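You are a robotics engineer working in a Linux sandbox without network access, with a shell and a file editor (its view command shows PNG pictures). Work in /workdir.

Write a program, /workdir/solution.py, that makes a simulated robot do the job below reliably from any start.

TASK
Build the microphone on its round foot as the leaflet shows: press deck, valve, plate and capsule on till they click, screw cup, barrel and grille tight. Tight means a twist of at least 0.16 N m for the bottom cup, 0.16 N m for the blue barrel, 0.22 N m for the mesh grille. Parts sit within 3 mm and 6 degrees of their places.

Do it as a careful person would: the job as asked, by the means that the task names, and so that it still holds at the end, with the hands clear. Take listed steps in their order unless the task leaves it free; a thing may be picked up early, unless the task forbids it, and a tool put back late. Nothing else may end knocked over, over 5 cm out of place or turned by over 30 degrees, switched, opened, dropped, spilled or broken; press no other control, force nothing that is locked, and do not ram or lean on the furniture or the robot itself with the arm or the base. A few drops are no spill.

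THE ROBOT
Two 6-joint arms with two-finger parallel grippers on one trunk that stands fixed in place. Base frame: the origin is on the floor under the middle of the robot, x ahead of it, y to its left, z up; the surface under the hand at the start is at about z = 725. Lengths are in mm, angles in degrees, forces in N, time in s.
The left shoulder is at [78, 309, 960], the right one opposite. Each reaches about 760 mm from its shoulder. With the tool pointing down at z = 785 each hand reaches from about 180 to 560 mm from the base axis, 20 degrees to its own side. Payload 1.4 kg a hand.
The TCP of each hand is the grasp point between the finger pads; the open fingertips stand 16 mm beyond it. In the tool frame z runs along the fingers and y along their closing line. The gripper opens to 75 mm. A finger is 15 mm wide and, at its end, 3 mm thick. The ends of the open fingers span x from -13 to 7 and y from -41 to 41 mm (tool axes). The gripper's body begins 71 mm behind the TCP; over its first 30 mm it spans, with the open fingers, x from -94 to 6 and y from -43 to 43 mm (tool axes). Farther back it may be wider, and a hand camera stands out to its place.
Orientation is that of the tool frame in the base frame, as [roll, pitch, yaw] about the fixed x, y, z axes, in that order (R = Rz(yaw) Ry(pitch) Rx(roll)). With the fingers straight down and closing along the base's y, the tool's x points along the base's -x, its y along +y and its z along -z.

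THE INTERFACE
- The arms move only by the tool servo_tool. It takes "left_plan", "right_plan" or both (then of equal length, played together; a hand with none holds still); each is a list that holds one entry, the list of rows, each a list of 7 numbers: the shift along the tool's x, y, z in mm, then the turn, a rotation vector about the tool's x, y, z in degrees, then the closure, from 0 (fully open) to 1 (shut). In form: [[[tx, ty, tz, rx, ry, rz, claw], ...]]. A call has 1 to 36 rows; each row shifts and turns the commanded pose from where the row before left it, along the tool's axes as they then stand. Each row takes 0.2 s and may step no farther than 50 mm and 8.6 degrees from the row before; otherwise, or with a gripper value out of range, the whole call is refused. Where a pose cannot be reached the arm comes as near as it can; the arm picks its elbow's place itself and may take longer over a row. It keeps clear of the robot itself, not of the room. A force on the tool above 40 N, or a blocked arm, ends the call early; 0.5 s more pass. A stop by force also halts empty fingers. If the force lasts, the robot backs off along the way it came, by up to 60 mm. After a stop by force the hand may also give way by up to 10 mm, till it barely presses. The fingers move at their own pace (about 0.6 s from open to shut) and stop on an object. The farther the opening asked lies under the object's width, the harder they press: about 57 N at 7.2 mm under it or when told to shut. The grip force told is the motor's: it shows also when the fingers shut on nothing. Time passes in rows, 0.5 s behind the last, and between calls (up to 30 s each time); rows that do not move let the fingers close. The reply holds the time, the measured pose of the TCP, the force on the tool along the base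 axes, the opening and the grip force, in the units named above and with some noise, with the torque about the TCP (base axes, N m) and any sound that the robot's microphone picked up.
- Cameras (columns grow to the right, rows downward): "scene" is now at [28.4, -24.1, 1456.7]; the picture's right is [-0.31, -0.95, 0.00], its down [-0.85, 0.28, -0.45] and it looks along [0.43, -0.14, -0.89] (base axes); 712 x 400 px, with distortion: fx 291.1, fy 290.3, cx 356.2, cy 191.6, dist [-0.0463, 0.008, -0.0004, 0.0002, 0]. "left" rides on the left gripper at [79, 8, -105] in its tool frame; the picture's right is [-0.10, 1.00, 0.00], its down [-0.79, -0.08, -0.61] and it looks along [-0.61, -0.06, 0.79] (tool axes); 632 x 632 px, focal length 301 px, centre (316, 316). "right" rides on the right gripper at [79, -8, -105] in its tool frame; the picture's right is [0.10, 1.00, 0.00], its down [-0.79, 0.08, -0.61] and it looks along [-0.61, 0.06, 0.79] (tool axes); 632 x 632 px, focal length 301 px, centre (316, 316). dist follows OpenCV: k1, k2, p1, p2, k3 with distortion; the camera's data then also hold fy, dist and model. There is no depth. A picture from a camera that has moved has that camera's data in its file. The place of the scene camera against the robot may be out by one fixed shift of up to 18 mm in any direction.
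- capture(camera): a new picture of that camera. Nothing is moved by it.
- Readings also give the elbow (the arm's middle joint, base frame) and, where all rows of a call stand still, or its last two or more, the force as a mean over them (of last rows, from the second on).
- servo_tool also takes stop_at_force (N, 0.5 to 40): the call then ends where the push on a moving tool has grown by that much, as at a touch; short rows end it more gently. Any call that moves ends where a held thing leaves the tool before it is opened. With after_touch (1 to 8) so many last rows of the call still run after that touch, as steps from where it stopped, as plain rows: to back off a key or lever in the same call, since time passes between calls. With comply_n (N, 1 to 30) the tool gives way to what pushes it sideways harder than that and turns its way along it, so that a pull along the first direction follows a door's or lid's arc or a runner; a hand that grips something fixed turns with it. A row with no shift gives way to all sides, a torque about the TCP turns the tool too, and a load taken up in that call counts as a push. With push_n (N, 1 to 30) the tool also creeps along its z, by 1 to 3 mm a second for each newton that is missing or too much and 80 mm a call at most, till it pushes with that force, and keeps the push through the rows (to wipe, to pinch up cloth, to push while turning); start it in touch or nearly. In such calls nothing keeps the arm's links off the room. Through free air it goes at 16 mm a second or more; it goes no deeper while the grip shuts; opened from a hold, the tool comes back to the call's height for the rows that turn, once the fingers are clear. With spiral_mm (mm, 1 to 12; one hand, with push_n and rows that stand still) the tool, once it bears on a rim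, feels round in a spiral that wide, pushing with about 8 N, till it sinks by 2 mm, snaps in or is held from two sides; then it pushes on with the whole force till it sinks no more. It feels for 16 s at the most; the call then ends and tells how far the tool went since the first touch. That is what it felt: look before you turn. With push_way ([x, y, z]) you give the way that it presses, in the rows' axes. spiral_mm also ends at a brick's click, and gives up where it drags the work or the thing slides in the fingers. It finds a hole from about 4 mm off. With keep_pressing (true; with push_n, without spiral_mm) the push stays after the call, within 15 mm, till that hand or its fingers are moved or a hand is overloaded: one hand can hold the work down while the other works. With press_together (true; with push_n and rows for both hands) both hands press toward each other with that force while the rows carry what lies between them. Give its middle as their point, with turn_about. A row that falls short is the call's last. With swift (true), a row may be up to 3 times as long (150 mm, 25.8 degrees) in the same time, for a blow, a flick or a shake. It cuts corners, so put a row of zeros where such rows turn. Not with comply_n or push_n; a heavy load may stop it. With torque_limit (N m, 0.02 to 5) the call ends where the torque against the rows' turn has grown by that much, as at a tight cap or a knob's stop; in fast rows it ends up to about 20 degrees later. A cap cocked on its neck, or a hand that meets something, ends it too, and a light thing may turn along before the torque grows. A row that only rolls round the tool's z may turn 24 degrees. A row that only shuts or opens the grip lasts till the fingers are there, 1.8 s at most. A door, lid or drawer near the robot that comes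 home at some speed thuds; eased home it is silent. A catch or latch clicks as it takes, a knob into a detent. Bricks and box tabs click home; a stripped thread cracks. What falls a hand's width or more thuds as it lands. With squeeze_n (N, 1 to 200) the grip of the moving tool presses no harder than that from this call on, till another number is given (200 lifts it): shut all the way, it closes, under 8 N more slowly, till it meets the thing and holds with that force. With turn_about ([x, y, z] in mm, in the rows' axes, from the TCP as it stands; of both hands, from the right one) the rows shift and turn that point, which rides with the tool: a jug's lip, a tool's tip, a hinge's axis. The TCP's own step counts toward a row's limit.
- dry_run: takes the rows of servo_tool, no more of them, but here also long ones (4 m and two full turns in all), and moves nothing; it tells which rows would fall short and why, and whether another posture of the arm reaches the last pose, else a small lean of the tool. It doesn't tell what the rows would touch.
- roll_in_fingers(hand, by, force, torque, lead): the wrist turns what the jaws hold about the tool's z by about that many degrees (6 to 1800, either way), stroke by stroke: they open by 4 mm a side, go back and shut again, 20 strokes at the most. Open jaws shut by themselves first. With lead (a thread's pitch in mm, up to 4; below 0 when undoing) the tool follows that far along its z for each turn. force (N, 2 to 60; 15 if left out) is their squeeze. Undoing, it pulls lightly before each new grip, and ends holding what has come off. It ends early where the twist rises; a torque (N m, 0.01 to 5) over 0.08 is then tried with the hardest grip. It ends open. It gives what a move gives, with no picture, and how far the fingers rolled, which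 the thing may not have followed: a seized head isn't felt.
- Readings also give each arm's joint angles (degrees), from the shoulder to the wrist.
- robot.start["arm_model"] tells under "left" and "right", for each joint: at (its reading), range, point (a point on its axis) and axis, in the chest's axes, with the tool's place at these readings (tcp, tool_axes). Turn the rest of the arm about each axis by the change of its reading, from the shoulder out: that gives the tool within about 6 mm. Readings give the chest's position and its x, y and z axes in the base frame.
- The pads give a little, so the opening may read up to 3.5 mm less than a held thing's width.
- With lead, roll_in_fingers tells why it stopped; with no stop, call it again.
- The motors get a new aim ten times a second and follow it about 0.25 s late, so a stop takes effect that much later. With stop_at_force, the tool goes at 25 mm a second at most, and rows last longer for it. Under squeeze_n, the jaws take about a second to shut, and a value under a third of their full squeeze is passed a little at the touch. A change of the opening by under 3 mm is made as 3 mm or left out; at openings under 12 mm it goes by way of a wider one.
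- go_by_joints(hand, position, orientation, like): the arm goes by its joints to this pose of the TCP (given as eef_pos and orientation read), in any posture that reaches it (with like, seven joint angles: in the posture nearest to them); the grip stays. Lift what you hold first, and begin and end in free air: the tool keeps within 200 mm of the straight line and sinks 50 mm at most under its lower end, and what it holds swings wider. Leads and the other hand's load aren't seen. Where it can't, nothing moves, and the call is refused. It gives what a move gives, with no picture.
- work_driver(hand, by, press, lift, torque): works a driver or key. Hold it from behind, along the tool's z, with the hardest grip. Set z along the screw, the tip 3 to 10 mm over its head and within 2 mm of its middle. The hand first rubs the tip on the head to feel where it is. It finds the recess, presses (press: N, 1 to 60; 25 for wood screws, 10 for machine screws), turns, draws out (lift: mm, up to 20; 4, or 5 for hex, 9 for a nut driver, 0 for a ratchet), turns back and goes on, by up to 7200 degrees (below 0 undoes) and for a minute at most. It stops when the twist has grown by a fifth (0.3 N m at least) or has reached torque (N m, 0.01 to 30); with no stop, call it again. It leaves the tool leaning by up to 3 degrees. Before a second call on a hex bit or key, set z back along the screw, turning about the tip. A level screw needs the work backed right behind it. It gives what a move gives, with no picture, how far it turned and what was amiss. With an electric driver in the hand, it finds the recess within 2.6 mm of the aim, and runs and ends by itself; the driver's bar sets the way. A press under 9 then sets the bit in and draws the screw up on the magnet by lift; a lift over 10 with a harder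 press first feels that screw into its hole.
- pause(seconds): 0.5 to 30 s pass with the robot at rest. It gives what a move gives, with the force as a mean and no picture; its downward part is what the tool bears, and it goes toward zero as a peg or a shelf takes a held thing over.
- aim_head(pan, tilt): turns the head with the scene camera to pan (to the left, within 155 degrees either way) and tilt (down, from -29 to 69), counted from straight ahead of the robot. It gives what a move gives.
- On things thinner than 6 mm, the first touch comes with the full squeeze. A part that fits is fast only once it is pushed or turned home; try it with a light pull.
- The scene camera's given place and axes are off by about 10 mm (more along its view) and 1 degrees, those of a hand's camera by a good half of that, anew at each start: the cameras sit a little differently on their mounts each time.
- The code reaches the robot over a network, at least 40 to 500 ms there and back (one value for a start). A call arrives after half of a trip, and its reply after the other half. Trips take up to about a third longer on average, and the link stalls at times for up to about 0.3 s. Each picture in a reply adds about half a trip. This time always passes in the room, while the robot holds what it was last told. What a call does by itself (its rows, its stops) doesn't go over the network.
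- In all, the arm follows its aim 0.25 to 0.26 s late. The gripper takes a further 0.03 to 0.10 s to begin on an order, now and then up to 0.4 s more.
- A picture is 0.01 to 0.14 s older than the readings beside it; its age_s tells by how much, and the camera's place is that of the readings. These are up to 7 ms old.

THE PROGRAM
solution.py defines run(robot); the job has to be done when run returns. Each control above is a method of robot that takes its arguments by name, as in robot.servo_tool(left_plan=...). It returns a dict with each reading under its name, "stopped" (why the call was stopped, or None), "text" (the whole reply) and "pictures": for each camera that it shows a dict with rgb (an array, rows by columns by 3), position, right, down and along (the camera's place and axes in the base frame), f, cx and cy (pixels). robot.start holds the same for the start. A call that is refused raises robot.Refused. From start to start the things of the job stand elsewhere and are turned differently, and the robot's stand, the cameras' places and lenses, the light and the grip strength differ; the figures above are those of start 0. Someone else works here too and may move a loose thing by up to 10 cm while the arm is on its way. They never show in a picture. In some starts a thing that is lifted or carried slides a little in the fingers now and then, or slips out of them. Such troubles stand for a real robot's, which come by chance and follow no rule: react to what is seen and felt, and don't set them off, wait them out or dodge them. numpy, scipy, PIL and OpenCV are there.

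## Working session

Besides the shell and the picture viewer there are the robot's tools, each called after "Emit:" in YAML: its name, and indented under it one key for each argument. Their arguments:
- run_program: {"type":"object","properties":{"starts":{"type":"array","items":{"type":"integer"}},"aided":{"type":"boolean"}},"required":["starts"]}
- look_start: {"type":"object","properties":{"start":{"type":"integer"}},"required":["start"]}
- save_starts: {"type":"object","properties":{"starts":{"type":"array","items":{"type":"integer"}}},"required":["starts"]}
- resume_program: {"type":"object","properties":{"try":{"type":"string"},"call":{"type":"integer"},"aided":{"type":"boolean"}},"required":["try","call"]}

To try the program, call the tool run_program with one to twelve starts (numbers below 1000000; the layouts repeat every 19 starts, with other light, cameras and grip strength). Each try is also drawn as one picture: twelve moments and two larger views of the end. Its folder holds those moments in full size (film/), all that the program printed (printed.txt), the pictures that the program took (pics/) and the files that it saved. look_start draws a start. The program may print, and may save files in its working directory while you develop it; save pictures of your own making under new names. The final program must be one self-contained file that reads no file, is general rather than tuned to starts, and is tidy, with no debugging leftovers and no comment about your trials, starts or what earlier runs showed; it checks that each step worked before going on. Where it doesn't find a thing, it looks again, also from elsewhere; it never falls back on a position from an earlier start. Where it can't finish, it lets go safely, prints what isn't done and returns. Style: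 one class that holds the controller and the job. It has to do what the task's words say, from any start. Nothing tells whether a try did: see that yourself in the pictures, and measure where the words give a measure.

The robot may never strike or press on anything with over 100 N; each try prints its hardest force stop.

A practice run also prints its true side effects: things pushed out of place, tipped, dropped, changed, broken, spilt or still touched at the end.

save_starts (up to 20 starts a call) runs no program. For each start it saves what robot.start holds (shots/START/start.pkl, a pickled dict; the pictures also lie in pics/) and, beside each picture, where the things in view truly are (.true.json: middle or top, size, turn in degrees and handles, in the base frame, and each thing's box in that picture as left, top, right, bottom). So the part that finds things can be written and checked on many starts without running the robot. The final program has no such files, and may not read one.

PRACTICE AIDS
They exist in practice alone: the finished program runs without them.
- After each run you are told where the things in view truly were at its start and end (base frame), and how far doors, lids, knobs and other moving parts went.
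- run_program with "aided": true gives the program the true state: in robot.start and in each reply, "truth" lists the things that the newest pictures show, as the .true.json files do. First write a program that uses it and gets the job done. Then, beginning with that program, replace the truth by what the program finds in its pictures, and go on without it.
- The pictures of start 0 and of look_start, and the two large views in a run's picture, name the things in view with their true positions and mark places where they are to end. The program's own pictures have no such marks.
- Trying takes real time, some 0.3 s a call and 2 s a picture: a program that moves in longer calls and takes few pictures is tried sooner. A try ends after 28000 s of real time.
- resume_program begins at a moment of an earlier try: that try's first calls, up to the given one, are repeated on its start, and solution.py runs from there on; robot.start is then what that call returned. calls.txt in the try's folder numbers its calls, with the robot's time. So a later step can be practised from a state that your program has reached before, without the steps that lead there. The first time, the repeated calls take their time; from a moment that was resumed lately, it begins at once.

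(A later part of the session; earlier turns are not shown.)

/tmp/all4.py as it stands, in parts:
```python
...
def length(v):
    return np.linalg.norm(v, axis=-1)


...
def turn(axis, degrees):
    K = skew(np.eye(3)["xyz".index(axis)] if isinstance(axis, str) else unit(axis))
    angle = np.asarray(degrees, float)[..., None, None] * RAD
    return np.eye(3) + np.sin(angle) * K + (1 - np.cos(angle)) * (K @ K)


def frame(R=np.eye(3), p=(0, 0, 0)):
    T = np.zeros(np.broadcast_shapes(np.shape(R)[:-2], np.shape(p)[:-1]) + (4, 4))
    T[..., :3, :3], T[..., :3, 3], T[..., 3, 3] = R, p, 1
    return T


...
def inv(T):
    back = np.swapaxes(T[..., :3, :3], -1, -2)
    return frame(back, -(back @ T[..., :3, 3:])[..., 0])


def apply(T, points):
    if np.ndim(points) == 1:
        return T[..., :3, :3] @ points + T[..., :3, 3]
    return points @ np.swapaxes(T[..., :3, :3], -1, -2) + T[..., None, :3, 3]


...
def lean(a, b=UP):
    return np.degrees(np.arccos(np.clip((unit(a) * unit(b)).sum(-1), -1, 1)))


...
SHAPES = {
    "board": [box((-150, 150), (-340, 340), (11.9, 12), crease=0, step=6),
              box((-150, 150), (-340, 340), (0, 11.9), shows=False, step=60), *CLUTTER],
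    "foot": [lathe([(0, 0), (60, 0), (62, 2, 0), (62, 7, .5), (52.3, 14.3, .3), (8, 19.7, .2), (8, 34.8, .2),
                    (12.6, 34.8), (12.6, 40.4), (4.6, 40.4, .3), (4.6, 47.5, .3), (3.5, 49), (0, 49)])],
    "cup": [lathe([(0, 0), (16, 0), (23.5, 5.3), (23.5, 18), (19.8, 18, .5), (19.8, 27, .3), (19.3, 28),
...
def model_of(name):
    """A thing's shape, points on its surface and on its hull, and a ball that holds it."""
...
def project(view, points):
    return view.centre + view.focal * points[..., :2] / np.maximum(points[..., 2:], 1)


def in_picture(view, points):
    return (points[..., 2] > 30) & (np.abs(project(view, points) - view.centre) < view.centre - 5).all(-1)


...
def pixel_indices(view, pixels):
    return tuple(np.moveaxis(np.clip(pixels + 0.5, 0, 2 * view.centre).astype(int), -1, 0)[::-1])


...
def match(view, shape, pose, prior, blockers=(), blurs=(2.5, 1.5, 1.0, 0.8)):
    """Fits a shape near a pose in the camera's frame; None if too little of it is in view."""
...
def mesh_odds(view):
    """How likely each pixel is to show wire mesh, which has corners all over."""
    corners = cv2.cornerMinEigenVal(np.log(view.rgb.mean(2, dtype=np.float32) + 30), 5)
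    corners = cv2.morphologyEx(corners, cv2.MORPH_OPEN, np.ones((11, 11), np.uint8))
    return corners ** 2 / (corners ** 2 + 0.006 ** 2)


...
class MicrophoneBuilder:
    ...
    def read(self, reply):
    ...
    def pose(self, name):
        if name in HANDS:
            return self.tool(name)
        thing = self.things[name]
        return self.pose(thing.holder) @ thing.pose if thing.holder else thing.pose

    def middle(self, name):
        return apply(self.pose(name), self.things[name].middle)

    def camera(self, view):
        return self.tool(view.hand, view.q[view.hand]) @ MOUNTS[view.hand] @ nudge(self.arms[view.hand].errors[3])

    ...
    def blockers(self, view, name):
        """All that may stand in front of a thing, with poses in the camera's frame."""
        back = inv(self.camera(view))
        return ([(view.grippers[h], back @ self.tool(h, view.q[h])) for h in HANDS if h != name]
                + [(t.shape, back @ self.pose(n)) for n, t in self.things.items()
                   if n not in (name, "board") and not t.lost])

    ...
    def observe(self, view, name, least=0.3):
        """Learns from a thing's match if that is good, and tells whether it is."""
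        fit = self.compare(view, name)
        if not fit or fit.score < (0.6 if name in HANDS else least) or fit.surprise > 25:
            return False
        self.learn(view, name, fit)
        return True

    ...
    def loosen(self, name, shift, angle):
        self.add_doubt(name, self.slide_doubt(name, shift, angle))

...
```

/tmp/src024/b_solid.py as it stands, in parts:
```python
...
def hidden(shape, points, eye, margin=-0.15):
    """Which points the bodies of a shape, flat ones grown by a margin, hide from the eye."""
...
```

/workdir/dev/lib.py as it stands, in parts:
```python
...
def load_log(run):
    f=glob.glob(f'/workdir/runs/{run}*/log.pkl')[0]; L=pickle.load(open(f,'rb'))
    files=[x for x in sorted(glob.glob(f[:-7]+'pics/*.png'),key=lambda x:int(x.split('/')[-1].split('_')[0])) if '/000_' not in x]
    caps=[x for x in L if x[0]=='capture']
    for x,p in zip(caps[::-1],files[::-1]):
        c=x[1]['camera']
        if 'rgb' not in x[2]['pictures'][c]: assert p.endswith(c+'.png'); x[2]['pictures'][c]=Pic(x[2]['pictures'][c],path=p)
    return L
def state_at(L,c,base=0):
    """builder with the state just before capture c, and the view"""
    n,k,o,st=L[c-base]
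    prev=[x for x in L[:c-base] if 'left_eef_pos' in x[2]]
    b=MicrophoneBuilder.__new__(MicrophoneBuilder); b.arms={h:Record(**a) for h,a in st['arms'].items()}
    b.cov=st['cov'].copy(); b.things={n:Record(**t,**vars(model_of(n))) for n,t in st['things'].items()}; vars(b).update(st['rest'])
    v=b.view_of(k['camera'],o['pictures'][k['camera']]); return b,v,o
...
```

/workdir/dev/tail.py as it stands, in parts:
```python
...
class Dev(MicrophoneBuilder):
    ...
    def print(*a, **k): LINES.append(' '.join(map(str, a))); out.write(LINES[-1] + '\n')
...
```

View /tmp/a.png

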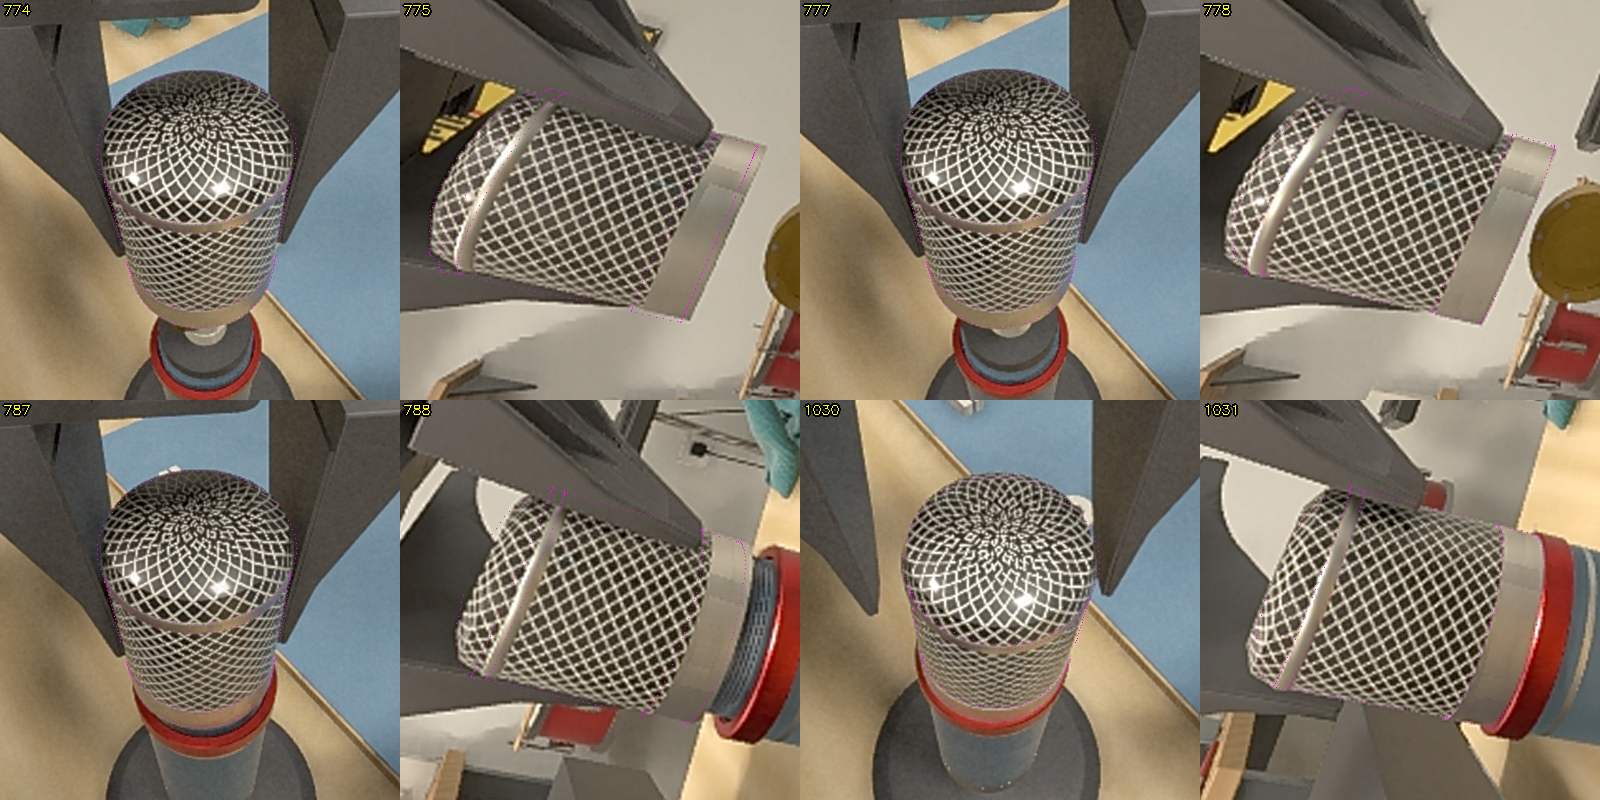

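```bash
cd /workdir && cat > /tmp/s1.py <<'E'
import glob,re
for f in sorted(glob.glob('/workdir/runs/02[34]_start*/full.txt')):
    cur=None; out=[]; tw=[]
    def flush():
        global tw
        if tw: out.append('[%s pk%.2f r%d ft%d F%.0f/%.0f rel%+d]'%(cur[:3],max(t[1] for t in tw),tw[-1][0],(tw[-1][2]-tw[0][2]+180)%360-180,tw[-1][4],tw[-1][5],(tw[-1][3]-tw[0][3]+180)%360-180))
        tw=[]
    for l in open(f):
        m=re.match(r'== (\w+)_held',l)
        if m: cur=m[1]
        m=re.match(r'\s+twist (\d+) .* F \[([^\]]*)\] \[.*, (\S+)\] foot (\S+) .* rel (\S+)',l)
        if m:
            F=list(map(float,m[2].split())); tw.append((int(m[1]),float(m[3]),float(m[4]),float(m[5]),(F[0]**2+F[1]**2)**.5,F[2]))
        else: flush()
        m=re.match(r'\s+rel left (cup|barrel|grille) \[([^\]]*)\]',l)
        if m: out.append('z'+m[2].split()[2][:4])
    print(f.split('/')[-2][9:],' '.join(out)[:420])
E
python /tmp/s1.py
```

```text
88 [cup pk0.08 r5 ft0 F5/16 rel-3] [cup pk0.64 r6 ft0 F2/18 rel-1] z-0.0 [bar pk0.62 r5 ft0 F2/15 rel+0] z0.11 [gri pk0.11 r5 ft0 F2/15 rel-3] [gri pk0.57 r5 ft0 F3/18 rel+0] z1.91
89 [cup pk0.60 r5 ft0 F2/16 rel+0] z0.36
90 [cup pk0.56 r8 ft0 F2/17 rel-3] z0.69 [bar pk0.09 r5 ft0 F2/17 rel-3] [bar pk0.54 r7 ft0 F3/16 rel-2] z-0.2 [gri pk0.52 r5 ft0 F3/17 rel+0] z0.92
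91 [cup pk0.09 r5 ft0 F2/17 rel-3] [cup pk0.57 r4 ft0 F3/18 rel+0] z-0.0
92 [cup pk0.68 r5 ft0 F2/16 rel+0] z0.17 [bar pk0.06 r5 ft0 F2/16 rel-3] [bar pk0.54 r5 ft0 F2/18 rel+0] z-0.2 [gri pk0.54 r6 ft0 F1/15 rel-1] z1.49
93 [cup pk0.07 r5 ft0 F4/16 rel-3] [cup pk0.11 r5 ft0 F2/15 rel-3] [cup pk0.61 r5 ft0 F3/17 rel+0] z0.42
94 [cup pk0.34 r9 ft0 F4/17 rel-4] [cup pk0.54 r7 ft0 F3/17 rel-1] z0.82 [bar pk0.63 r7 ft0 F1/17 rel-1] z-0.2 [gri pk0.08 r5 ft0 F3/16 rel-2] [gri pk0.60 r5 ft0 F2/15 rel+0] z0.37
95 [cup pk0.54 r6 ft0 F3/16 rel-1] z0.51 [bar pk0.57 r5 ft0 F4/18 rel+0] z-0.2 [gri pk0.54 r7 ft0 F4/16 rel-3] z0.57
100 [cup pk0.35 r9 ft0 F5/18 rel-5] [cup pk0.52 r5 ft0 F3/18 rel-1] z0.57 [bar pk0.08 r5 ft0 F3/18 rel-2] [bar pk0.46 r9 ft0 F4/18 rel-4] z-0.3 [gri pk0.09 r5 ft0 F2/16 rel-2] [gri pk0.36 r9 ft0 F3/17 rel-4] [gri pk0.52 r4 ft0 F1/17 rel+0] z0.43
101 [cup pk0.09 r5 ft0 F4/18 rel-2] [cup pk0.55 r8 ft-1 F2/15 rel+1] z0.91 [bar pk0.62 r8 ft0 F2/16 rel-2] z-0.3 [gri pk0.58 r6 ft0 F3/16 rel-1] z0.68
102 [cup pk0.70 r5 ft0 F4/17 rel+0] z0.4 [bar pk0.57 r6 ft0 F2/15 rel-1] z-0.2 [gri pk0.37 r9 ft-2 F4/16 rel-1] [gri pk0.36 r9 ft-4 F4/17 rel+0] [gri pk0.38 r9 ft-3 F3/17 rel-2] [gri pk0.36 r9 ft-4 F2/16 rel+0] [gri pk0.36 r9 ft-2 F4/15 rel-3] [gri pk0.42 r9 ft-3 F3/16 rel-1] [gri pk0.34 r9 ft-1 F5/16 rel-1] [gri pk0.36 r9 ft-1 F4/15 rel-2] [gri pk0.38 r9 ft-2 F5/16 rel-2] [gri pk0.54 r6 ft0 F2/15 rel+0] z2.97 [gri pk0.5
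103 [cup pk0.65 r5 ft0 F2/17 rel+0] z0.27 [bar pk0.51 r5 ft0 F1/15 rel+0] z-0.5
96 [cup pk0.65 r5 ft0 F2/18 rel+0] z0.48 [bar pk0.12 r5 ft0 F2/17 rel-3] [bar pk0.11 r5 ft0 F2/18 rel-2] [bar pk0.59 r5 ft0 F3/16 rel+0] z-0.1 [gri pk0.10 r5 ft0 F1/15 rel-2] [gri pk0.58 r5 ft0 F2/18 rel+0] z0.09
97 [cup pk0.52 r4 ft0 F3/17 rel+0] z0.64 [bar pk0.65 r5 ft0 F2/17 rel-1] z-0.3 [gri pk0.07 r5 ft0 F1/16 rel-3] [gri pk0.07 r5 ft0 F2/16 rel-2] [gri pk0.53 r8 ft0 F2/16 rel-1] z0.62
98 [cup pk0.09 r5 ft0 F3/18 rel-3] [cup pk0.09 r5 ft0 F2/17 rel-3] [cup pk0.56 r8 ft0 F2/16 rel-3] z0.2 [bar pk0.62 r5 ft0 F2/17 rel+0] z-0.6 [gri pk0.09 r5 ft0 F2/17 rel-2] [gri pk0.10 r5 ft0 F2/16 rel-2] [gri pk0.45 r9 ft-1 F3/17 rel-4] z1.56
99 [cup pk0.60 r6 ft0 F3/17 rel-1] z0.03 [bar pk0.64 r5 ft0 F2/18 rel+0] z-0.3 [gri pk0.54 r7 ft0 F2/14 rel-3] z1.24
```

```bash
cd /workdir && cat src/n_move.py; sed -n 150,221p src/a_geo.py
```

```text
    # ------------------------------------------------------------ keeping clear

    def balls(self, hand, q, width):
        """The middles and radii of balls that cover the arm; the fingers' come first."""
        frames = [self.base(hand) @ T for T in link_frames(hand, q + self.bent(hand, q))]
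        finger = FINGER_BALLS + [0, width / 2, 0, 0]
        local = np.vstack([finger, finger * [1, -1, 1, 1], HAND_BALLS])
        middles = [apply(frames[-1], local[:, :3])] + [apply(frames[k], np.array([p])) for k, p, _ in ARM_BALLS]
        return np.concatenate(middles, -2), np.r_[local[:, 3], [radius for _, _, radius in ARM_BALLS]]

    def room_at(self, points, skip=(), limit=85):
        """The distance of points from the table, the trunk and all things that aren't held."""
        room = np.minimum(points[..., 2] - TABLE_Z, shape_distance(TRUNK, points, limit))
        low, high = points.reshape(-1, 3).min(0), points.reshape(-1, 3).max(0)
        for name, thing in self.things.items():
            if name in skip or thing.holder in HANDS or thing.lost:
                continue
            middle = self.middle(name)
            if length(middle - middle.clip(low, high)) < limit + thing.radius:
                distance = shape_distance(thing.shape, apply(inv(self.pose(name)), points), limit)
                room = np.minimum(room, distance - 1.5 * (name != "board"))
        return room

    def clearance(self, hand, q, width, skip=(), carried=None):
        """How far the arm, and points that ride on the tool, are from all obstacles at each posture."""
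        room, reachable = np.full(q.shape[:-1], -50.0), joint_room(q) > 3
        if reachable.any():
            middles, radii = self.balls(hand, q[reachable], width)
            if carried is not None:
                middles = np.concatenate([middles, apply(self.tool(hand, q[reachable]), carried)], -2)
                radii = np.r_[radii, np.zeros(len(carried))]
            room[reachable] = np.minimum((self.room_at(middles, skip) - radii).min(-1), 30)
        return room

    def apart(self, hand, q, other_q):
        """How near the arm comes to the other arm, at each of its postures."""
        own, own_radii = self.balls(hand, q, 75)
        other, other_radii = self.balls(OTHER[hand], other_q, 75)
        other = other.reshape(-1, len(other_radii), 3)
        distances = [(cdist(own.reshape(-1, 3), balls) - other_radii).min(1) for balls in other]
        return (np.min(distances, 0).reshape(own.shape[:-1]) - own_radii).min(-1)

    def route(self, hand, goal, width):
        """A short path of postures to the goal; it goes round the other arm only while that holds something."""
        arm, other = self.arms[hand], self.arms[OTHER[hand]]
        carried = apply(self.things[arm.held].pose, self.things[arm.held].skin) if arm.held else None
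        random = np.random.default_rng(0)
        choices = [np.array([arm.q, goal])]
        for k in range(480):
            vias = arm.q + np.outer([[0.5], [0, 1], [0.2, 0.8]][k % 3], goal - arm.q)
            lift = (REST[hand] - vias) * [0, 1, 1, 1, 0.5, 0] if k % 2 else np.array([0, -35, 7, 18, 0, 0])
            vias += lift * random.random((len(vias), 1)) + random.normal(0, 18 * random.random(), vias.shape) * [1, 1, 1.2, 1.5, 0.5, 1]
            choices.append(np.array([arm.q, *np.clip(vias, LIMITS[0] + 6, LIMITS[1] - 6), goal]))
        choices.sort(key=lambda corners: length(np.diff(corners, axis=0) * [1, 1, 1, 0.7, 0.5, 0.3]).sum())
        best, best_margin = None, -np.inf
        for corners in choices + [None] * 300:
            if corners is None:
                vias = best[1:-1] if len(best) > 2 else best.mean(0, keepdims=True)
                corners = np.array([arm.q, *(vias + random.normal(0, 12 * random.random(), vias.shape)), goal])
            path = fill(corners, 3)
            room = self.clearance(hand, path, width, carried=carried)
            if other.held:
                room = np.minimum(room, self.apart(hand, path, other.q) - ARMS_APART + 22)
            gone = np.cumsum(np.r_[0, length(np.diff(self.tool(hand, path)[:, :3, 3], axis=0))])
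            wanted = np.minimum(np.minimum(room[0] + gone / 6, room[-1] + (gone[-1] - gone) / 6) - 2, 22)
            if (room - wanted).min() > best_margin:
                best, best_margin = corners, (room - wanted).min()
            if best_margin >= 0:
                break
        if best_margin < -10:
            raise RuntimeError(f"the {hand} hand finds no clear way")
        return fill(best, 3)

    # ------------------------------------------------------------ moving

    def send(self, hand, aims, still=0, **options):
        """Leads the commanded pose through joint aims; False if the robot stopped or fell short."""
        arm = self.arms[hand]
        track = [forward(hand, arm.aim)]
        for pose in (forward(hand, aim) for aim in aims):
            step = gap(track[-1], pose)
            n = int(max(length(step[:3]) / 49.5, length(step[3:]) / RAD / 8.5)) + 1
            track += list(blend(track[-1], pose, np.arange(1, n + 1) / n))
        track += track[-1:] * still
        rows = [[*(gap(a, b).reshape(2, 3) @ a[:3, :3] / [[1], [RAD]]).ravel().tolist(), arm.closure]
                for a, b in zip(track, track[1:])]
        arm.aim = aims[-1] if len(aims) else arm.aim
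        for k in range(0, len(rows), 36):
            self.read(self.robot.servo_tool(**{hand + "_plan": [rows[k:k + 36]]}, **options))
            short = re.search(r"out of reach\D*(\d+)", self.reply["text"])
            if self.reply["stopped"] or short:
                arm.aim = arm.motors if self.reply["stopped"] else inverse(hand, track[k + int(short[1])], np.inf)
                arm.way, self.in_step = np.zeros(6), None
            self.mind_grip(hand)
            if self.reply["stopped"] or short:
                return False
        return True

    def mind_grip(self, hand):
        """Reads from the opening whether a held part is gone, squeezed or has shifted."""
        arm = self.arms[hand]
        if arm.held and arm.width < 0.5 * arm.held_width - 0.2:
            name, arm.held, arm.load = arm.held, None, 0
            self.lose(name, "has slipped out of the fingers")
        if arm.held and PARTS[arm.held].give:
            thing = self.things[arm.held]
            thing.shape = squeezed(arm.held, unit(thing.pose[1, :3] * [1, 1, 0]), arm.width)
        if arm.held and arm.closure == 1 and abs(arm.width - arm.held_width) > 3:
            arm.held_width = arm.width
            self.loosen(arm.held, 10, 10)

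    def get_in_step(self, hand):
        """Sets the commanded pose outright, in free air: rows only change it, and either arm's halt resets it."""
        if self.in_step == hand:
            return
        arm = self.arms[hand]
        aim = arm.q + self.lead(hand, arm.q, np.zeros(6))
        T = forward(hand, aim)
        angles = Rotation.from_matrix(T[:3, :3]).as_euler("xyz", degrees=True)
        with suppress(self.robot.Refused):
            self.read(self.robot.go_by_joints(hand=hand, position=T[:3, 3].tolist(), orientation=angles.tolist(),
                                              like=self.reply[hand + "_joint angles"]))
            arm.aim, arm.way, self.in_step = aim, np.zeros(6), hand

    def lead(self, hand, q, way):
        """How far the aim has to lead the soft joints to bear the load and to keep them sliding a way."""
        arm = self.arms[hand]
        bearing = joint_torques(hand, q, arm.load_point, UP * arm.load) / STIFFNESS
        friction = FRICTION + 0.13 * np.abs(bearing) * (arm.load > 0)
        return bearing + friction * way + np.eye(6)[1] * (0.013 * max(q[1], 0) * way[1] - 0.28)

    def follow(self, hand, path, still=0, smoothly=True, loads=None, **options):
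        """Moves along postures; smoothly keeps what the aims stand off their usual lead at the start."""
        arm, aims, last = self.arms[hand], [], self.arms[hand].q
        bias = (arm.aim - arm.q - self.lead(hand, arm.q, arm.way)).clip(-0.4, 0.4) * smoothly
        for k, q in enumerate(path):
            moves = np.abs(q - last) > 0.1
            arm.way, last = np.where(moves, np.sign(q - last), arm.way), np.where(moves, q, last)
            arm.load, bias = arm.load if loads is None else loads[k], bias * np.where(moves, 0.5, 1)
            aims.append(q + bias + self.lead(hand, q, arm.way))
            arm.q = np.where(np.abs(q - path[-1]) > 0.7, q, arm.q)
        return self.send(hand, aims, still, **options)

    def make_way(self, hand, path):
        """Sends the other arm to its rest if it stands in the way."""
        other = OTHER[hand]
        if not self.arms[other].held and self.apart(hand, path[::2], self.arms[other].q).min() < ARMS_APART:
            self.get_in_step(other)
            self.follow(other, paced(other, self.route(other, REST[other], self.arms[other].width), 45))

    def travel(self, hand, goal, opening=None):
        """Goes to a posture through free air, with the other arm out of the way."""
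        arm = self.arms[hand]
        for _ in range(2):
            path = self.route(hand, goal, max(arm.width, opening or 0))
            self.make_way(hand, path)
            self.get_in_step(hand)
            if opening is not None:
                arm.closure = 1 - opening / 75
            if self.follow(hand, paced(hand, path, 45), still=2, smoothly=False):
                return True
            self.line(hand, rise(25) @ self.tool(hand))
        raise RuntimeError(f"the {hand} hand is held up on its way")

    def line(self, hand, T, step=20, still=2, **options):
        """Moves the tool straight to a pose, in rows of about a step."""
        start = self.tool(hand)
        n = int(max(length(gap(start, T)[:3]) / 5, length(gap(start, T)[3:]) / RAD / 2)) + 2
        path = self.joints_for(hand, blend(start, T, np.linspace(0, 1, n)))
        path = path[np.minimum.accumulate(joint_room(path)) > 1]
        return len(path) > 1 and self.follow(hand, paced(hand, path, step), still, **options)

    def step_joints(self, hand, steps):
        """Turns some joints a little; the others stay stuck in their friction."""
        arm = self.arms[hand]
        way = np.where(steps != 0, np.sign(steps), arm.way)
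        slack, arm.way = 0.9 * (self.lead(hand, arm.q, way) - self.lead(hand, arm.q, arm.way)), way
        return self.send(hand, [arm.aim + slack + steps], still=2)

    def corrections(self, hand, T, point, dipping):
        """The joint steps toward a pose, sparing the jerky joints, and how far off the point is without them.

        When dipping, the shoulder's step is still to come, and what it will make good isn't counted."""
        here = self.tool(hand)
        about = adjoint(frame(p=-apply(here, point)))
        weights = np.r_[1, 1, 1 if dipping else 0.7, 1.1 / RAD, 1.1 / RAD, 0.8 / RAD]
        slopes = weights[:, None] * (about @ twists(hand, self.arms[hand].q).T * RAD)
        miss = weights * np.r_[apply(T - here, point), gap(here, T)[3:]]
        options = []
        for used in np.ndindex(2, 2, 2):
            used = np.r_[used, 1, 1, 1] + np.eye(6)[1] * dipping > 0
            steps = np.linalg.lstsq(slopes * used, miss, rcond=1e-3)[0] * used
            options.append((length(miss - slopes @ steps) ** 2 + JERKINESS ** 2 @ used, steps))
        steps = min(options, key=lambda option: option[0])[1]
        left = miss - slopes[:, 1] * steps[1] * dipping
        return steps, max(length(left[:3]), length(left[3:]) / 2.5)

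    def settle(self, hand, T, within, point=np.zeros(3), tries=6, dipping=False):
        """Brings a point of the tool to where it would be at the pose, unless it is blocked; gives the steps left."""
        arm = self.arms[hand]
        for k in range(tries + 1):
            steps, miss = self.corrections(hand, T, point, dipping)
            blocked = np.abs(arm.aim - arm.motors - self.lead(hand, arm.q, arm.way)).max() > 2.5
            if k == tries or miss < within * (1 + k / 8) or blocked:
                return steps
            steps[1] *= not dipping
            self.step_joints(hand, 0.9 * steps.clip(-3, 3) * (np.abs(steps) > [0.1, 0.1, 0.1, 0.07, 0.1, 0.5]))

    def dip(self, hand, T, point, beyond):
        """Lines up from just above a pose, then comes down on it by the shoulder alone, which keeps the line."""
        arm, reach = self.arms[hand], length((T[:3, 3] - SHOULDERS[hand])[:2])
        step = max(self.settle(hand, T, 0.45, point, 8, dipping=True)[1] + beyond / reach / RAD, 0.1)
        arm.way = np.eye(6)[1]
        start = arm.motors + self.lead(hand, arm.q, arm.way)
        self.send(hand, start + np.outer([0, 0.4, 0.7, 1], arm.way * step), still=2)

    def grip(self, hand, opening, squeeze=200):
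        self.arms[hand].closure = float(np.clip(1 - opening / 75, 0, 1))
        self.send(hand, [], still=1, squeeze_n=squeeze)
        return self.arms[hand].width

    shoulder = np.arctan2(out, up) - np.arctan2(fore * np.sin(bend), upper + fore * np.cos(bend))
    elbow = bend - np.arctan2(LINKS[3, 0], LINKS[3, 2])
    return np.degrees(np.stack([heading(wrist) * RAD, shoulder, elbow, pitch - shoulder - elbow,
                                np.arcsin(np.clip(R[..., 1, 0], -1, 1)),
                                np.arctan2(-R[..., 1, 2], R[..., 1, 1])], -1))


def twists(hand, q):
    """The tool's motion about the base origin for one radian of each joint, joint by joint."""
    frames = link_frames(hand, q)
    axes = np.stack([T[..., :3, "xyz".index(a)] for T, a in zip(frames, AXES)], -2)
    points = np.stack([T[..., :3, 3] for T in frames[:6]], -2)
    return np.concatenate([np.cross(points, axes), axes], -1)


def joint_torques(hand, q, point, force):
    """The torques, in N mm, with which the joints exert a force at a point given in tool axes."""
    moment = np.cross(apply(forward(hand, q), np.asarray(point, float)), force)
    wrench = np.concatenate(np.broadcast_arrays(force, moment), -1)
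    return (twists(hand, q) @ wrench[..., None])[..., 0]


def wrist_bend(hand, q, point, force):
    """How many degrees the wrist gives when the tool bears down with a force at a point."""
    return np.abs(joint_torques(hand, q, point, force * UP) / STIFFNESS)[..., 3:].max(-1)


def sag_levers(hand, q):
    """The lever of the hand's own weight about each joint, in units of 100 mm."""
    return joint_torques(hand, q, (-35, 0, -90), -UP) / 100


def joint_room(q):
    """How many degrees the joints are from their nearest limit."""
    return np.nan_to_num(np.minimum(q - LIMITS[0], LIMITS[1] - q).min(-1), nan=-90)


def tool_pose(hand, point, yaw=0, tilt=0):
    """A tool pose that is yawed from the line to the shoulder, then tilted forward from straight down."""
    away = heading(np.asarray(point, float) - SHOULDERS[hand])
    return frame(turn("z", away + yaw) @ turn("y", -np.asarray(tilt)) @ DOWN, point)


def fill(corners, step):
    """Postures along straight joint moves between the corners."""
    pieces = [np.linspace(a, b, int(np.abs(b - a).max() / step) + 2)[1:] for a, b in zip(corners, corners[1:])]
    return np.vstack([corners[0], *pieces])


def paced(hand, path, step):
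    """One posture of a path for each row: about a step apart, with a soft start and stop."""
    moves = length(np.diff(forward(hand, path)[:, :3, 3], axis=0))
    turns = np.diff(path, axis=0) @ [[1, 0, 0], [0, 1, 0], [0, 1, 0], [0, 1, 0], [0, 0, 1], [-1, 0, 0]]
    effort = np.maximum(np.maximum(moves / step, length(turns) / 7.5), np.abs(np.diff(path, axis=0)).max(1) / 9)
    gone = np.cumsum(np.r_[0, effort + 1e-6])
    speeds = np.r_[0.5, np.ones(int(gone[-1])), 0.5, 0.2]
    return np.c_[[np.interp(np.cumsum(speeds) / speeds.sum() * gone[-1], gone, joint) for joint in path.T]].T


REST = {hand: inverse(hand, tool_pose(hand, (300, SHOULDERS[hand][1] * 1.25, 960), tilt=5)) for hand in HANDS}
ARMS_APART = 35
WORK_ROOM = 105
HEADROOM = 15
STROKE = 150
PITCH = 1.5
TWIST = 0.5
FOOT_WEIGHT = 13
PECKS = [(0, 0, 0), (0, 0, 0), (1, 0, 0), (-1, 0, 0), (0, 1.5, 0), (0, -1.5, 0), (2, 0, 0), (-2, 0, 0)]
GUIDES_FACE = np.array([0.0, -1.0, 0.0])
END_FOR_END = frame(turn("x", 180), (0, 0, 45.6))
SURVEY = [(280, 320), (480, 280), (550, 200), (420, 140), (310, 190), (260, 240)]
```

```bash
cd /workdir && ls runs/024_start102 && head -c 900 runs/024_start102/calls.txt && ls runs/024_start102/pics | head -8 && cat runs/024_start102/pics/$(ls runs/024_start102/pics | grep json | sed -n 12p) | head -c 600; grep -c . runs/024_start102/calls.txt; grep -h "Trouble\|SLIDE\|! .*force" runs/024*/full.txt | cut -c1-110 | sed 's/  */ /g' | awk '{print $1,$2,$3}' | sort | uniq -c | sort -rn | head -40
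```

```text
calls.txt
film
film.png
full.txt
log.pkl
marks.pkl
pics
printed.txt
solution.py
1 1.1 s go_by_joints
2 4.3 s servo_tool
3 4.8 s capture
4 8.1 s servo_tool
5 8.6 s capture
6 11.8 s servo_tool
7 12.2 s capture
8 15.3 s servo_tool
9 15.7 s capture
10 18.6 s servo_tool
11 19.1 s capture
12 21.8 s servo_tool
13 22.2 s capture
14 23.8 s go_by_joints
15 27.0 s servo_tool
16 27.5 s capture
17 30.9 s servo_tool
18 31.3 s capture
19 34.4 s servo_tool
20 34.9 s capture
21 38.2 s servo_tool
22 38.7 s capture
23 41.6 s servo_tool
24 42.0 s capture
25 44.7 s servo_tool
26 45.2 s capture
27 76.7 s go_by_joints
28 79.9 s servo_tool
29 80.5 s capture
30 84.0 s servo_tool
31 84.6 s capture
32 88.0 s servo_tool
33 90.2 s servo_tool
34 91.8 s servo_tool
35 93.5 s servo_tool
36 95.5 s servo_tool
37 97.8 s servo_tool
38 98.3 s capture
39 102.8 s servo_tool
40 103.2 s capture
41 106.6 s servo_tool
42 108.3 s servo_tool
43 110.5 s servo_tool
44 111.8 s servo_tool
45 113.1 s servo_tool
46 1000_left.json
000_left.png
000_right.json
000_right.png
000_scene.json
000_scene.png
003_left.json
003_left.png
{"position": [450.5, -227.8, 969.9], "right": [-0.2979, 0.9544, -0.0221], "down": [0.5798, 0.1993, 0.79], "along": [0.7583, 0.2226, -0.6128], "f": 300.9, "cx": 316.0, "cy": 316.0, "age_s": 0.036}1095
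      6 Trouble: the grille
      6 SLIDE windscreen [
      5 SLIDE grille [
      3 SLIDE foot [
      2 SLIDE capsule [
      1 SLIDE windscreen [1.65
      1 SLIDE windscreen [0.95
      1 SLIDE windscreen [-1.98
      1 SLIDE windscreen [-1.9
      1 SLIDE windscreen [-1.77
      1 SLIDE windscreen [-0.42
      1 SLIDE windscreen [-0.19
      1 SLIDE grille [0.19
      1 SLIDE grille [-4.6
      1 SLIDE grille [-3.19
      1 SLIDE grille [-2.73
      1 SLIDE grille [-2.16
      1 SLIDE grille [-1.22
      1 SLIDE grille [-0.96
      1 SLIDE grille [-0.93
      1 SLIDE grille [-0.92
      1 SLIDE grille [-0.79
      1 SLIDE grille [-0.73
      1 SLIDE grille [-0.41
      1 SLIDE foot [-0.48
      1 SLIDE foot [-0.03
      1 SLIDE capsule [-1.05
```

```bash
cd /workdir && cat > /tmp/g1.py <<'E'
exec(open('/workdir/dev/lib.py').read())
FL=frame(turn('x',180),(0,0,66))
def mesh_evidence(b,view,pose):
    points=model_of('grille').skin
    points=points[np.abs(points[:,2]-33)>23]
    seen=inv(b.camera(view))@pose
    k=in_picture(view,apply(seen,points))
    for shape,T in [(SHAPES['grille'],seen),*b.blockers(view,'grille')]:
        k&=~hidden(shape,apply(inv(T)@seen,points),inv(T)[:3,3],0.7)
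    odds=view.mo[pixel_indices(view,project(view,apply(seen,points[k])))]
    top=points[k,2]>33
    return (odds[top].mean() if top.any() else -1, top.sum(), odds[~top].mean() if (~top).any() else -1,(~top).sum(), ((odds-.3)*np.sign(points[k,2]-33)).sum()/(k.sum()+10))
for run in sys.argv[1:]:
    L=load_log(run); out=[]
    for c,(n,k,o,st) in enumerate(L):
        if n!='capture' or 'grille' not in st['things'] or 'ring' not in st['rest']['fitted'] or 'grille' in st['rest']['fitted']: continue
        if st['things']['grille']['holder']: continue
        b,v,o=state_at(L,c)
        d=length(b.middle('grille')-b.camera(v)[:3,3])
        if d>260: continue
        b.observe(v,v.hand); b.loosen('grille',2,2); r=b.observe(v,'grille'); v.mo=mesh_odds(v)
        p=b.pose('grille'); e=mesh_evidence(b,v,p); f=mesh_evidence(b,v,p@FL)
        out.append('%d:%s%.0f %.2f/%.2f'%(c,'' if r else '!',lean(p[:3,2]),e[4],f[4]))
    print(run[9:],' | '.join(out))
E
(OMP_NUM_THREADS=1 python /tmp/g1.py 023_start88 023_start90 023_start92 023_start94 023_start95 024_start96 > /tmp/f1.txt 2>&1 &); OMP_NUM_THREADS=1 python /tmp/g1.py 024_start97 024_start98 024_start99 024_start100 024_start101 024_start102 024_start103; cat /tmp/f1.txt; sed -n 60,111p src/b_solid.py
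```

```text
97 680:89 0.50/-0.12 | 682:90 0.51/-0.07 | 701:0 0.53/-0.19 | 703:0 0.53/-0.13 | 705:0 0.51/-0.10
98 811:1 0.51/-0.15 | 813:2 0.40/-0.08 | 832:0 0.55/-0.15 | 836:1 0.52/-0.12 | 838:1 0.52/-0.11
99 732:90 0.46/-0.05 | 734:90 0.48/0.01 | 752:!0 0.51/-0.02 | 754:!1 0.46/-0.37 | 756:0 0.47/-0.09
100 773:91 -0.24/0.41 | 775:87 0.17/-0.03 | 777:92 0.40/-0.07 | 795:90 0.36/-0.06 | 797:90 0.42/0.01 | 799:90 0.45/-0.00 | 801:90 0.50/0.03 | 818:0 0.57/-0.14 | 820:0 0.52/-0.13 | 822:0 0.50/-0.11
101 655:90 0.49/-0.05 | 657:90 0.54/0.04 | 672:0 0.55/-0.13 | 674:0 0.53/-0.13 | 676:!0 0.53/-0.12
102 691:90 -0.20/0.25 | 693:90 -0.19/0.23 | 708:!90 -0.21/0.23 | 710:89 0.39/-0.10 | 712:89 0.40/-0.09 | 729:!90 -0.15/0.18 | 731:89 0.49/-0.17 | 733:89 0.33/-0.31 | 756:0 0.53/-0.25 | 760:0 0.54/-0.14 | 762:0 0.54/-0.11
103 693:90 0.11/-0.05 | 695:90 0.17/-0.05 | 710:!90 -0.16/0.17 | 714:93 -0.17/0.23 | 718:!76 0.02/0.16 | 720:83 0.25/-0.24 | 722:!83 0.00/0.00 | 724:!91 -0.05/-0.08 | 726:!91 -0.15/0.13 | 728:!91 0.10/-0.09 | 732:90 0.24/-0.15 | 734:!90 0.00/0.00 | 736:89 0.23/0.04 | 738:!90 0.00/0.00 | 744:90 -0.21/0.23 | 746:92 -0.18/0.23 | 763:!0 -0.19/0.23 | 767:4 -0.18/0.24 | 769:2 -0.18/0.24
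88 832:89 0.31/-0.16 | 834:89 0.33/-0.15 | 852:0 0.38/-0.06 | 854:0 0.54/-0.16 | 856:0 0.53/-0.11
90 701:93 -0.29/0.29 | 703:94 -0.28/0.29 | 721:90 -0.29/0.29 | 723:89 0.49/0.01 | 725:89 0.45/0.06 | 742:0 0.51/-0.15 | 744:0 0.52/-0.14 | 746:!0 0.53/-0.13 | 775:1 0.52/-0.11 | 777:1 0.53/-0.12 | 779:1 0.50/-0.08
92 705:!90 -0.48/0.46 | 707:90 0.47/-0.01 | 709:90 0.40/-0.08 | 711:90 0.43/-0.05 | 713:90 0.51/-0.02 | 730:0 0.57/-0.25 | 732:0 0.54/-0.19 | 734:0 0.54/-0.10
94 731:87 0.34/-0.14 | 733:87 0.34/-0.14 | 755:0 0.39/-0.05 | 757:0 0.52/-0.14 | 759:0 0.51/-0.10
95 650:90 0.48/-0.04 | 652:90 0.50/-0.02 | 672:0 0.57/-0.12 | 676:0 0.37/-0.05 | 678:0 0.36/-0.03
96 703:102 0.40/-0.06 | 705:102 0.44/0.05 | 726:!0 0.34/-0.07 | 728:!0 0.36/-0.19 | 730:!0 0.50/-0.33 | 732:0 0.37/-0.08 | 734:0 0.40/-0.07


def body_edges(body, eye):
    """The points, directions and weights of the creases and contours that a body turns to the eye."""
    if body.planes is not None:
        facing = body.planes[:, :3] @ eye + body.planes[:, 3] > 0
        first, second = facing[body.edges[:, 6:8].astype(int)].T
        return body.edges[:, :3], body.edges[:, 3:6], np.where(first != second, 1, first * body.edges[:, 8])
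    x, y, height = apply(body.back, eye)
    angle, r, z, crease, r0, z0, r1, z1 = body.rings.T
    c, s = np.cos(angle), np.sin(angle)
    out = x * c + y * s - r
    first, second = r0 * out + z0 * (height - z) > 0, r1 * out + z1 * (height - z) > 0
    edges = [np.c_[r * c, r * s, z, -s, c, 0 * s, np.where(first != second, 1, first * crease)]]
    r, z, nr, nz = body.sides.T
    grazing = (nr * r + nz * (z - height)) / (nr * np.hypot(x, y) + 1e-9)
    for side in (-1, 1):
        angle = np.arctan2(y, x) + side * np.arccos(np.clip(grazing, -1, 1))
        c, s = np.cos(angle), np.sin(angle)
        edges.append(np.c_[r * c, r * s, z, -nz * c, -nz * s, nr, np.abs(grazing) < 1])
    edges = np.vstack(edges)
    return apply(body.pose, edges[:, :3]), edges[:, 3:6] @ body.pose[:3, :3].T, edges[:, 6]


def hidden(shape, points, eye, margin=-0.15):
    """Which points the bodies of a shape, flat ones grown by a margin, hide from the eye."""
    rays, result = unit(eye - points), np.zeros(len(points), bool)
    for body in shape:
        nearest = ((body.middle - points) * rays).sum(1)
        chord = body.radius ** 2 - ((points + nearest[:, None] * rays - body.middle) ** 2).sum(1)
        k = np.flatnonzero((chord > 0) & (nearest > -body.radius) & ~result)
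        if body.clear or not len(k):
            continue
        if body.planes is not None:
            slope = rays[k] @ body.planes[:, :3].T + 1e-9
            meet = -(points[k] @ body.planes[:, :3].T + body.planes[:, 3] - margin) / slope
            leave = np.minimum(np.where(slope > 0, meet, np.inf).min(1), length(eye - points[k]))
            result[k] = np.where(slope < 0, meet, 0).max(1).clip(0) < leave
        else:
            enter, leave = (nearest[k] - np.sqrt(chord[k])).clip(0), nearest[k] + np.sqrt(chord[k])
            ahead = enter[:, None] + np.outer(leave - enter, np.linspace(0.06, 1, 40) ** 1.6)
            result[k] = body_distance(body, points[k, None] + ahead[..., None] * rays[k, None]).min(1) < -0.2
    return result


def outline(shape, eye):
    """The edges of a shape that can be seen from the eye."""
    points, directions, weights = map(np.concatenate, zip(*(body_edges(b, eye) for b in shape if b.shows)))
    k = np.flatnonzero(weights > 0)
    k = k[~hidden(shape, points[k], eye)]
    return points[k], directions[k], weights[k]
```

```bash
cd /workdir && for d in runs/024*; do echo $d $(stat -c %w $d/full.txt | cut -c12-19) $(stat -c %y $d/full.txt | cut -c12-19); done; free -m
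```

```text
runs/024_start100 20:48:40 22:07:05
runs/024_start101 20:50:27 21:51:27
runs/024_start102 20:50:25 22:18:39
runs/024_start103 20:48:41 21:49:15
runs/024_start96 20:48:41 21:54:21
runs/024_start97 20:50:29 22:04:22
runs/024_start98 20:48:40 22:08:29
runs/024_start99 20:50:40 21:58:27
               total        used        free      shared  buff/cache   available
Mem:            3984         389        2998          13         844        3595
Swap:              0           0           0
```

```bash
cd /workdir && python - <<'E'
import glob,os,subprocess,collections
R=collections.defaultdict(list)
for d in sorted(glob.glob('runs/0*')):
    f=d+'/full.txt'
    if not os.path.exists(f): continue
    w,y=subprocess.check_output(['stat','-c','%W %Y',f]).split()
    L=open(d+'/calls.txt').read().splitlines()
    R[d[5:8]].append((int(w),int(y),len(L),sum('capture' in l for l in L)))
for r,v in R.items():
    T=max(x[1] for x in v)-min(x[0] for x in v); c=sum(x[2] for x in v); p=sum(x[3] for x in v)
    print(r,len(v),'min %.0f'%(T/60),'calls',c,'pics',p,'s/call overall %.2f'%(T/c),'per-start s/call %.2f'%(sum(x[1]-x[0] for x in v)/c))
E
```

```text
018 1 min 0 calls 276 pics 70 s/call overall 0.00 per-start s/call 0.00
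019 4 min 4 calls 1342 pics 313 s/call overall 0.18 per-start s/call 0.00
020 5 min 57 calls 1902 pics 480 s/call overall 1.79 per-start s/call 0.00
021 12 min 61 calls 10431 pics 2036 s/call overall 0.35 per-start s/call 3.06
022 12 min 77 calls 10191 pics 2311 s/call overall 0.45 per-start s/call 4.50
023 8 min 77 calls 5982 pics 1322 s/call overall 0.77 per-start s/call 4.13
024 8 min 90 calls 7500 pics 1567 s/call overall 0.72 per-start s/call 4.60
```

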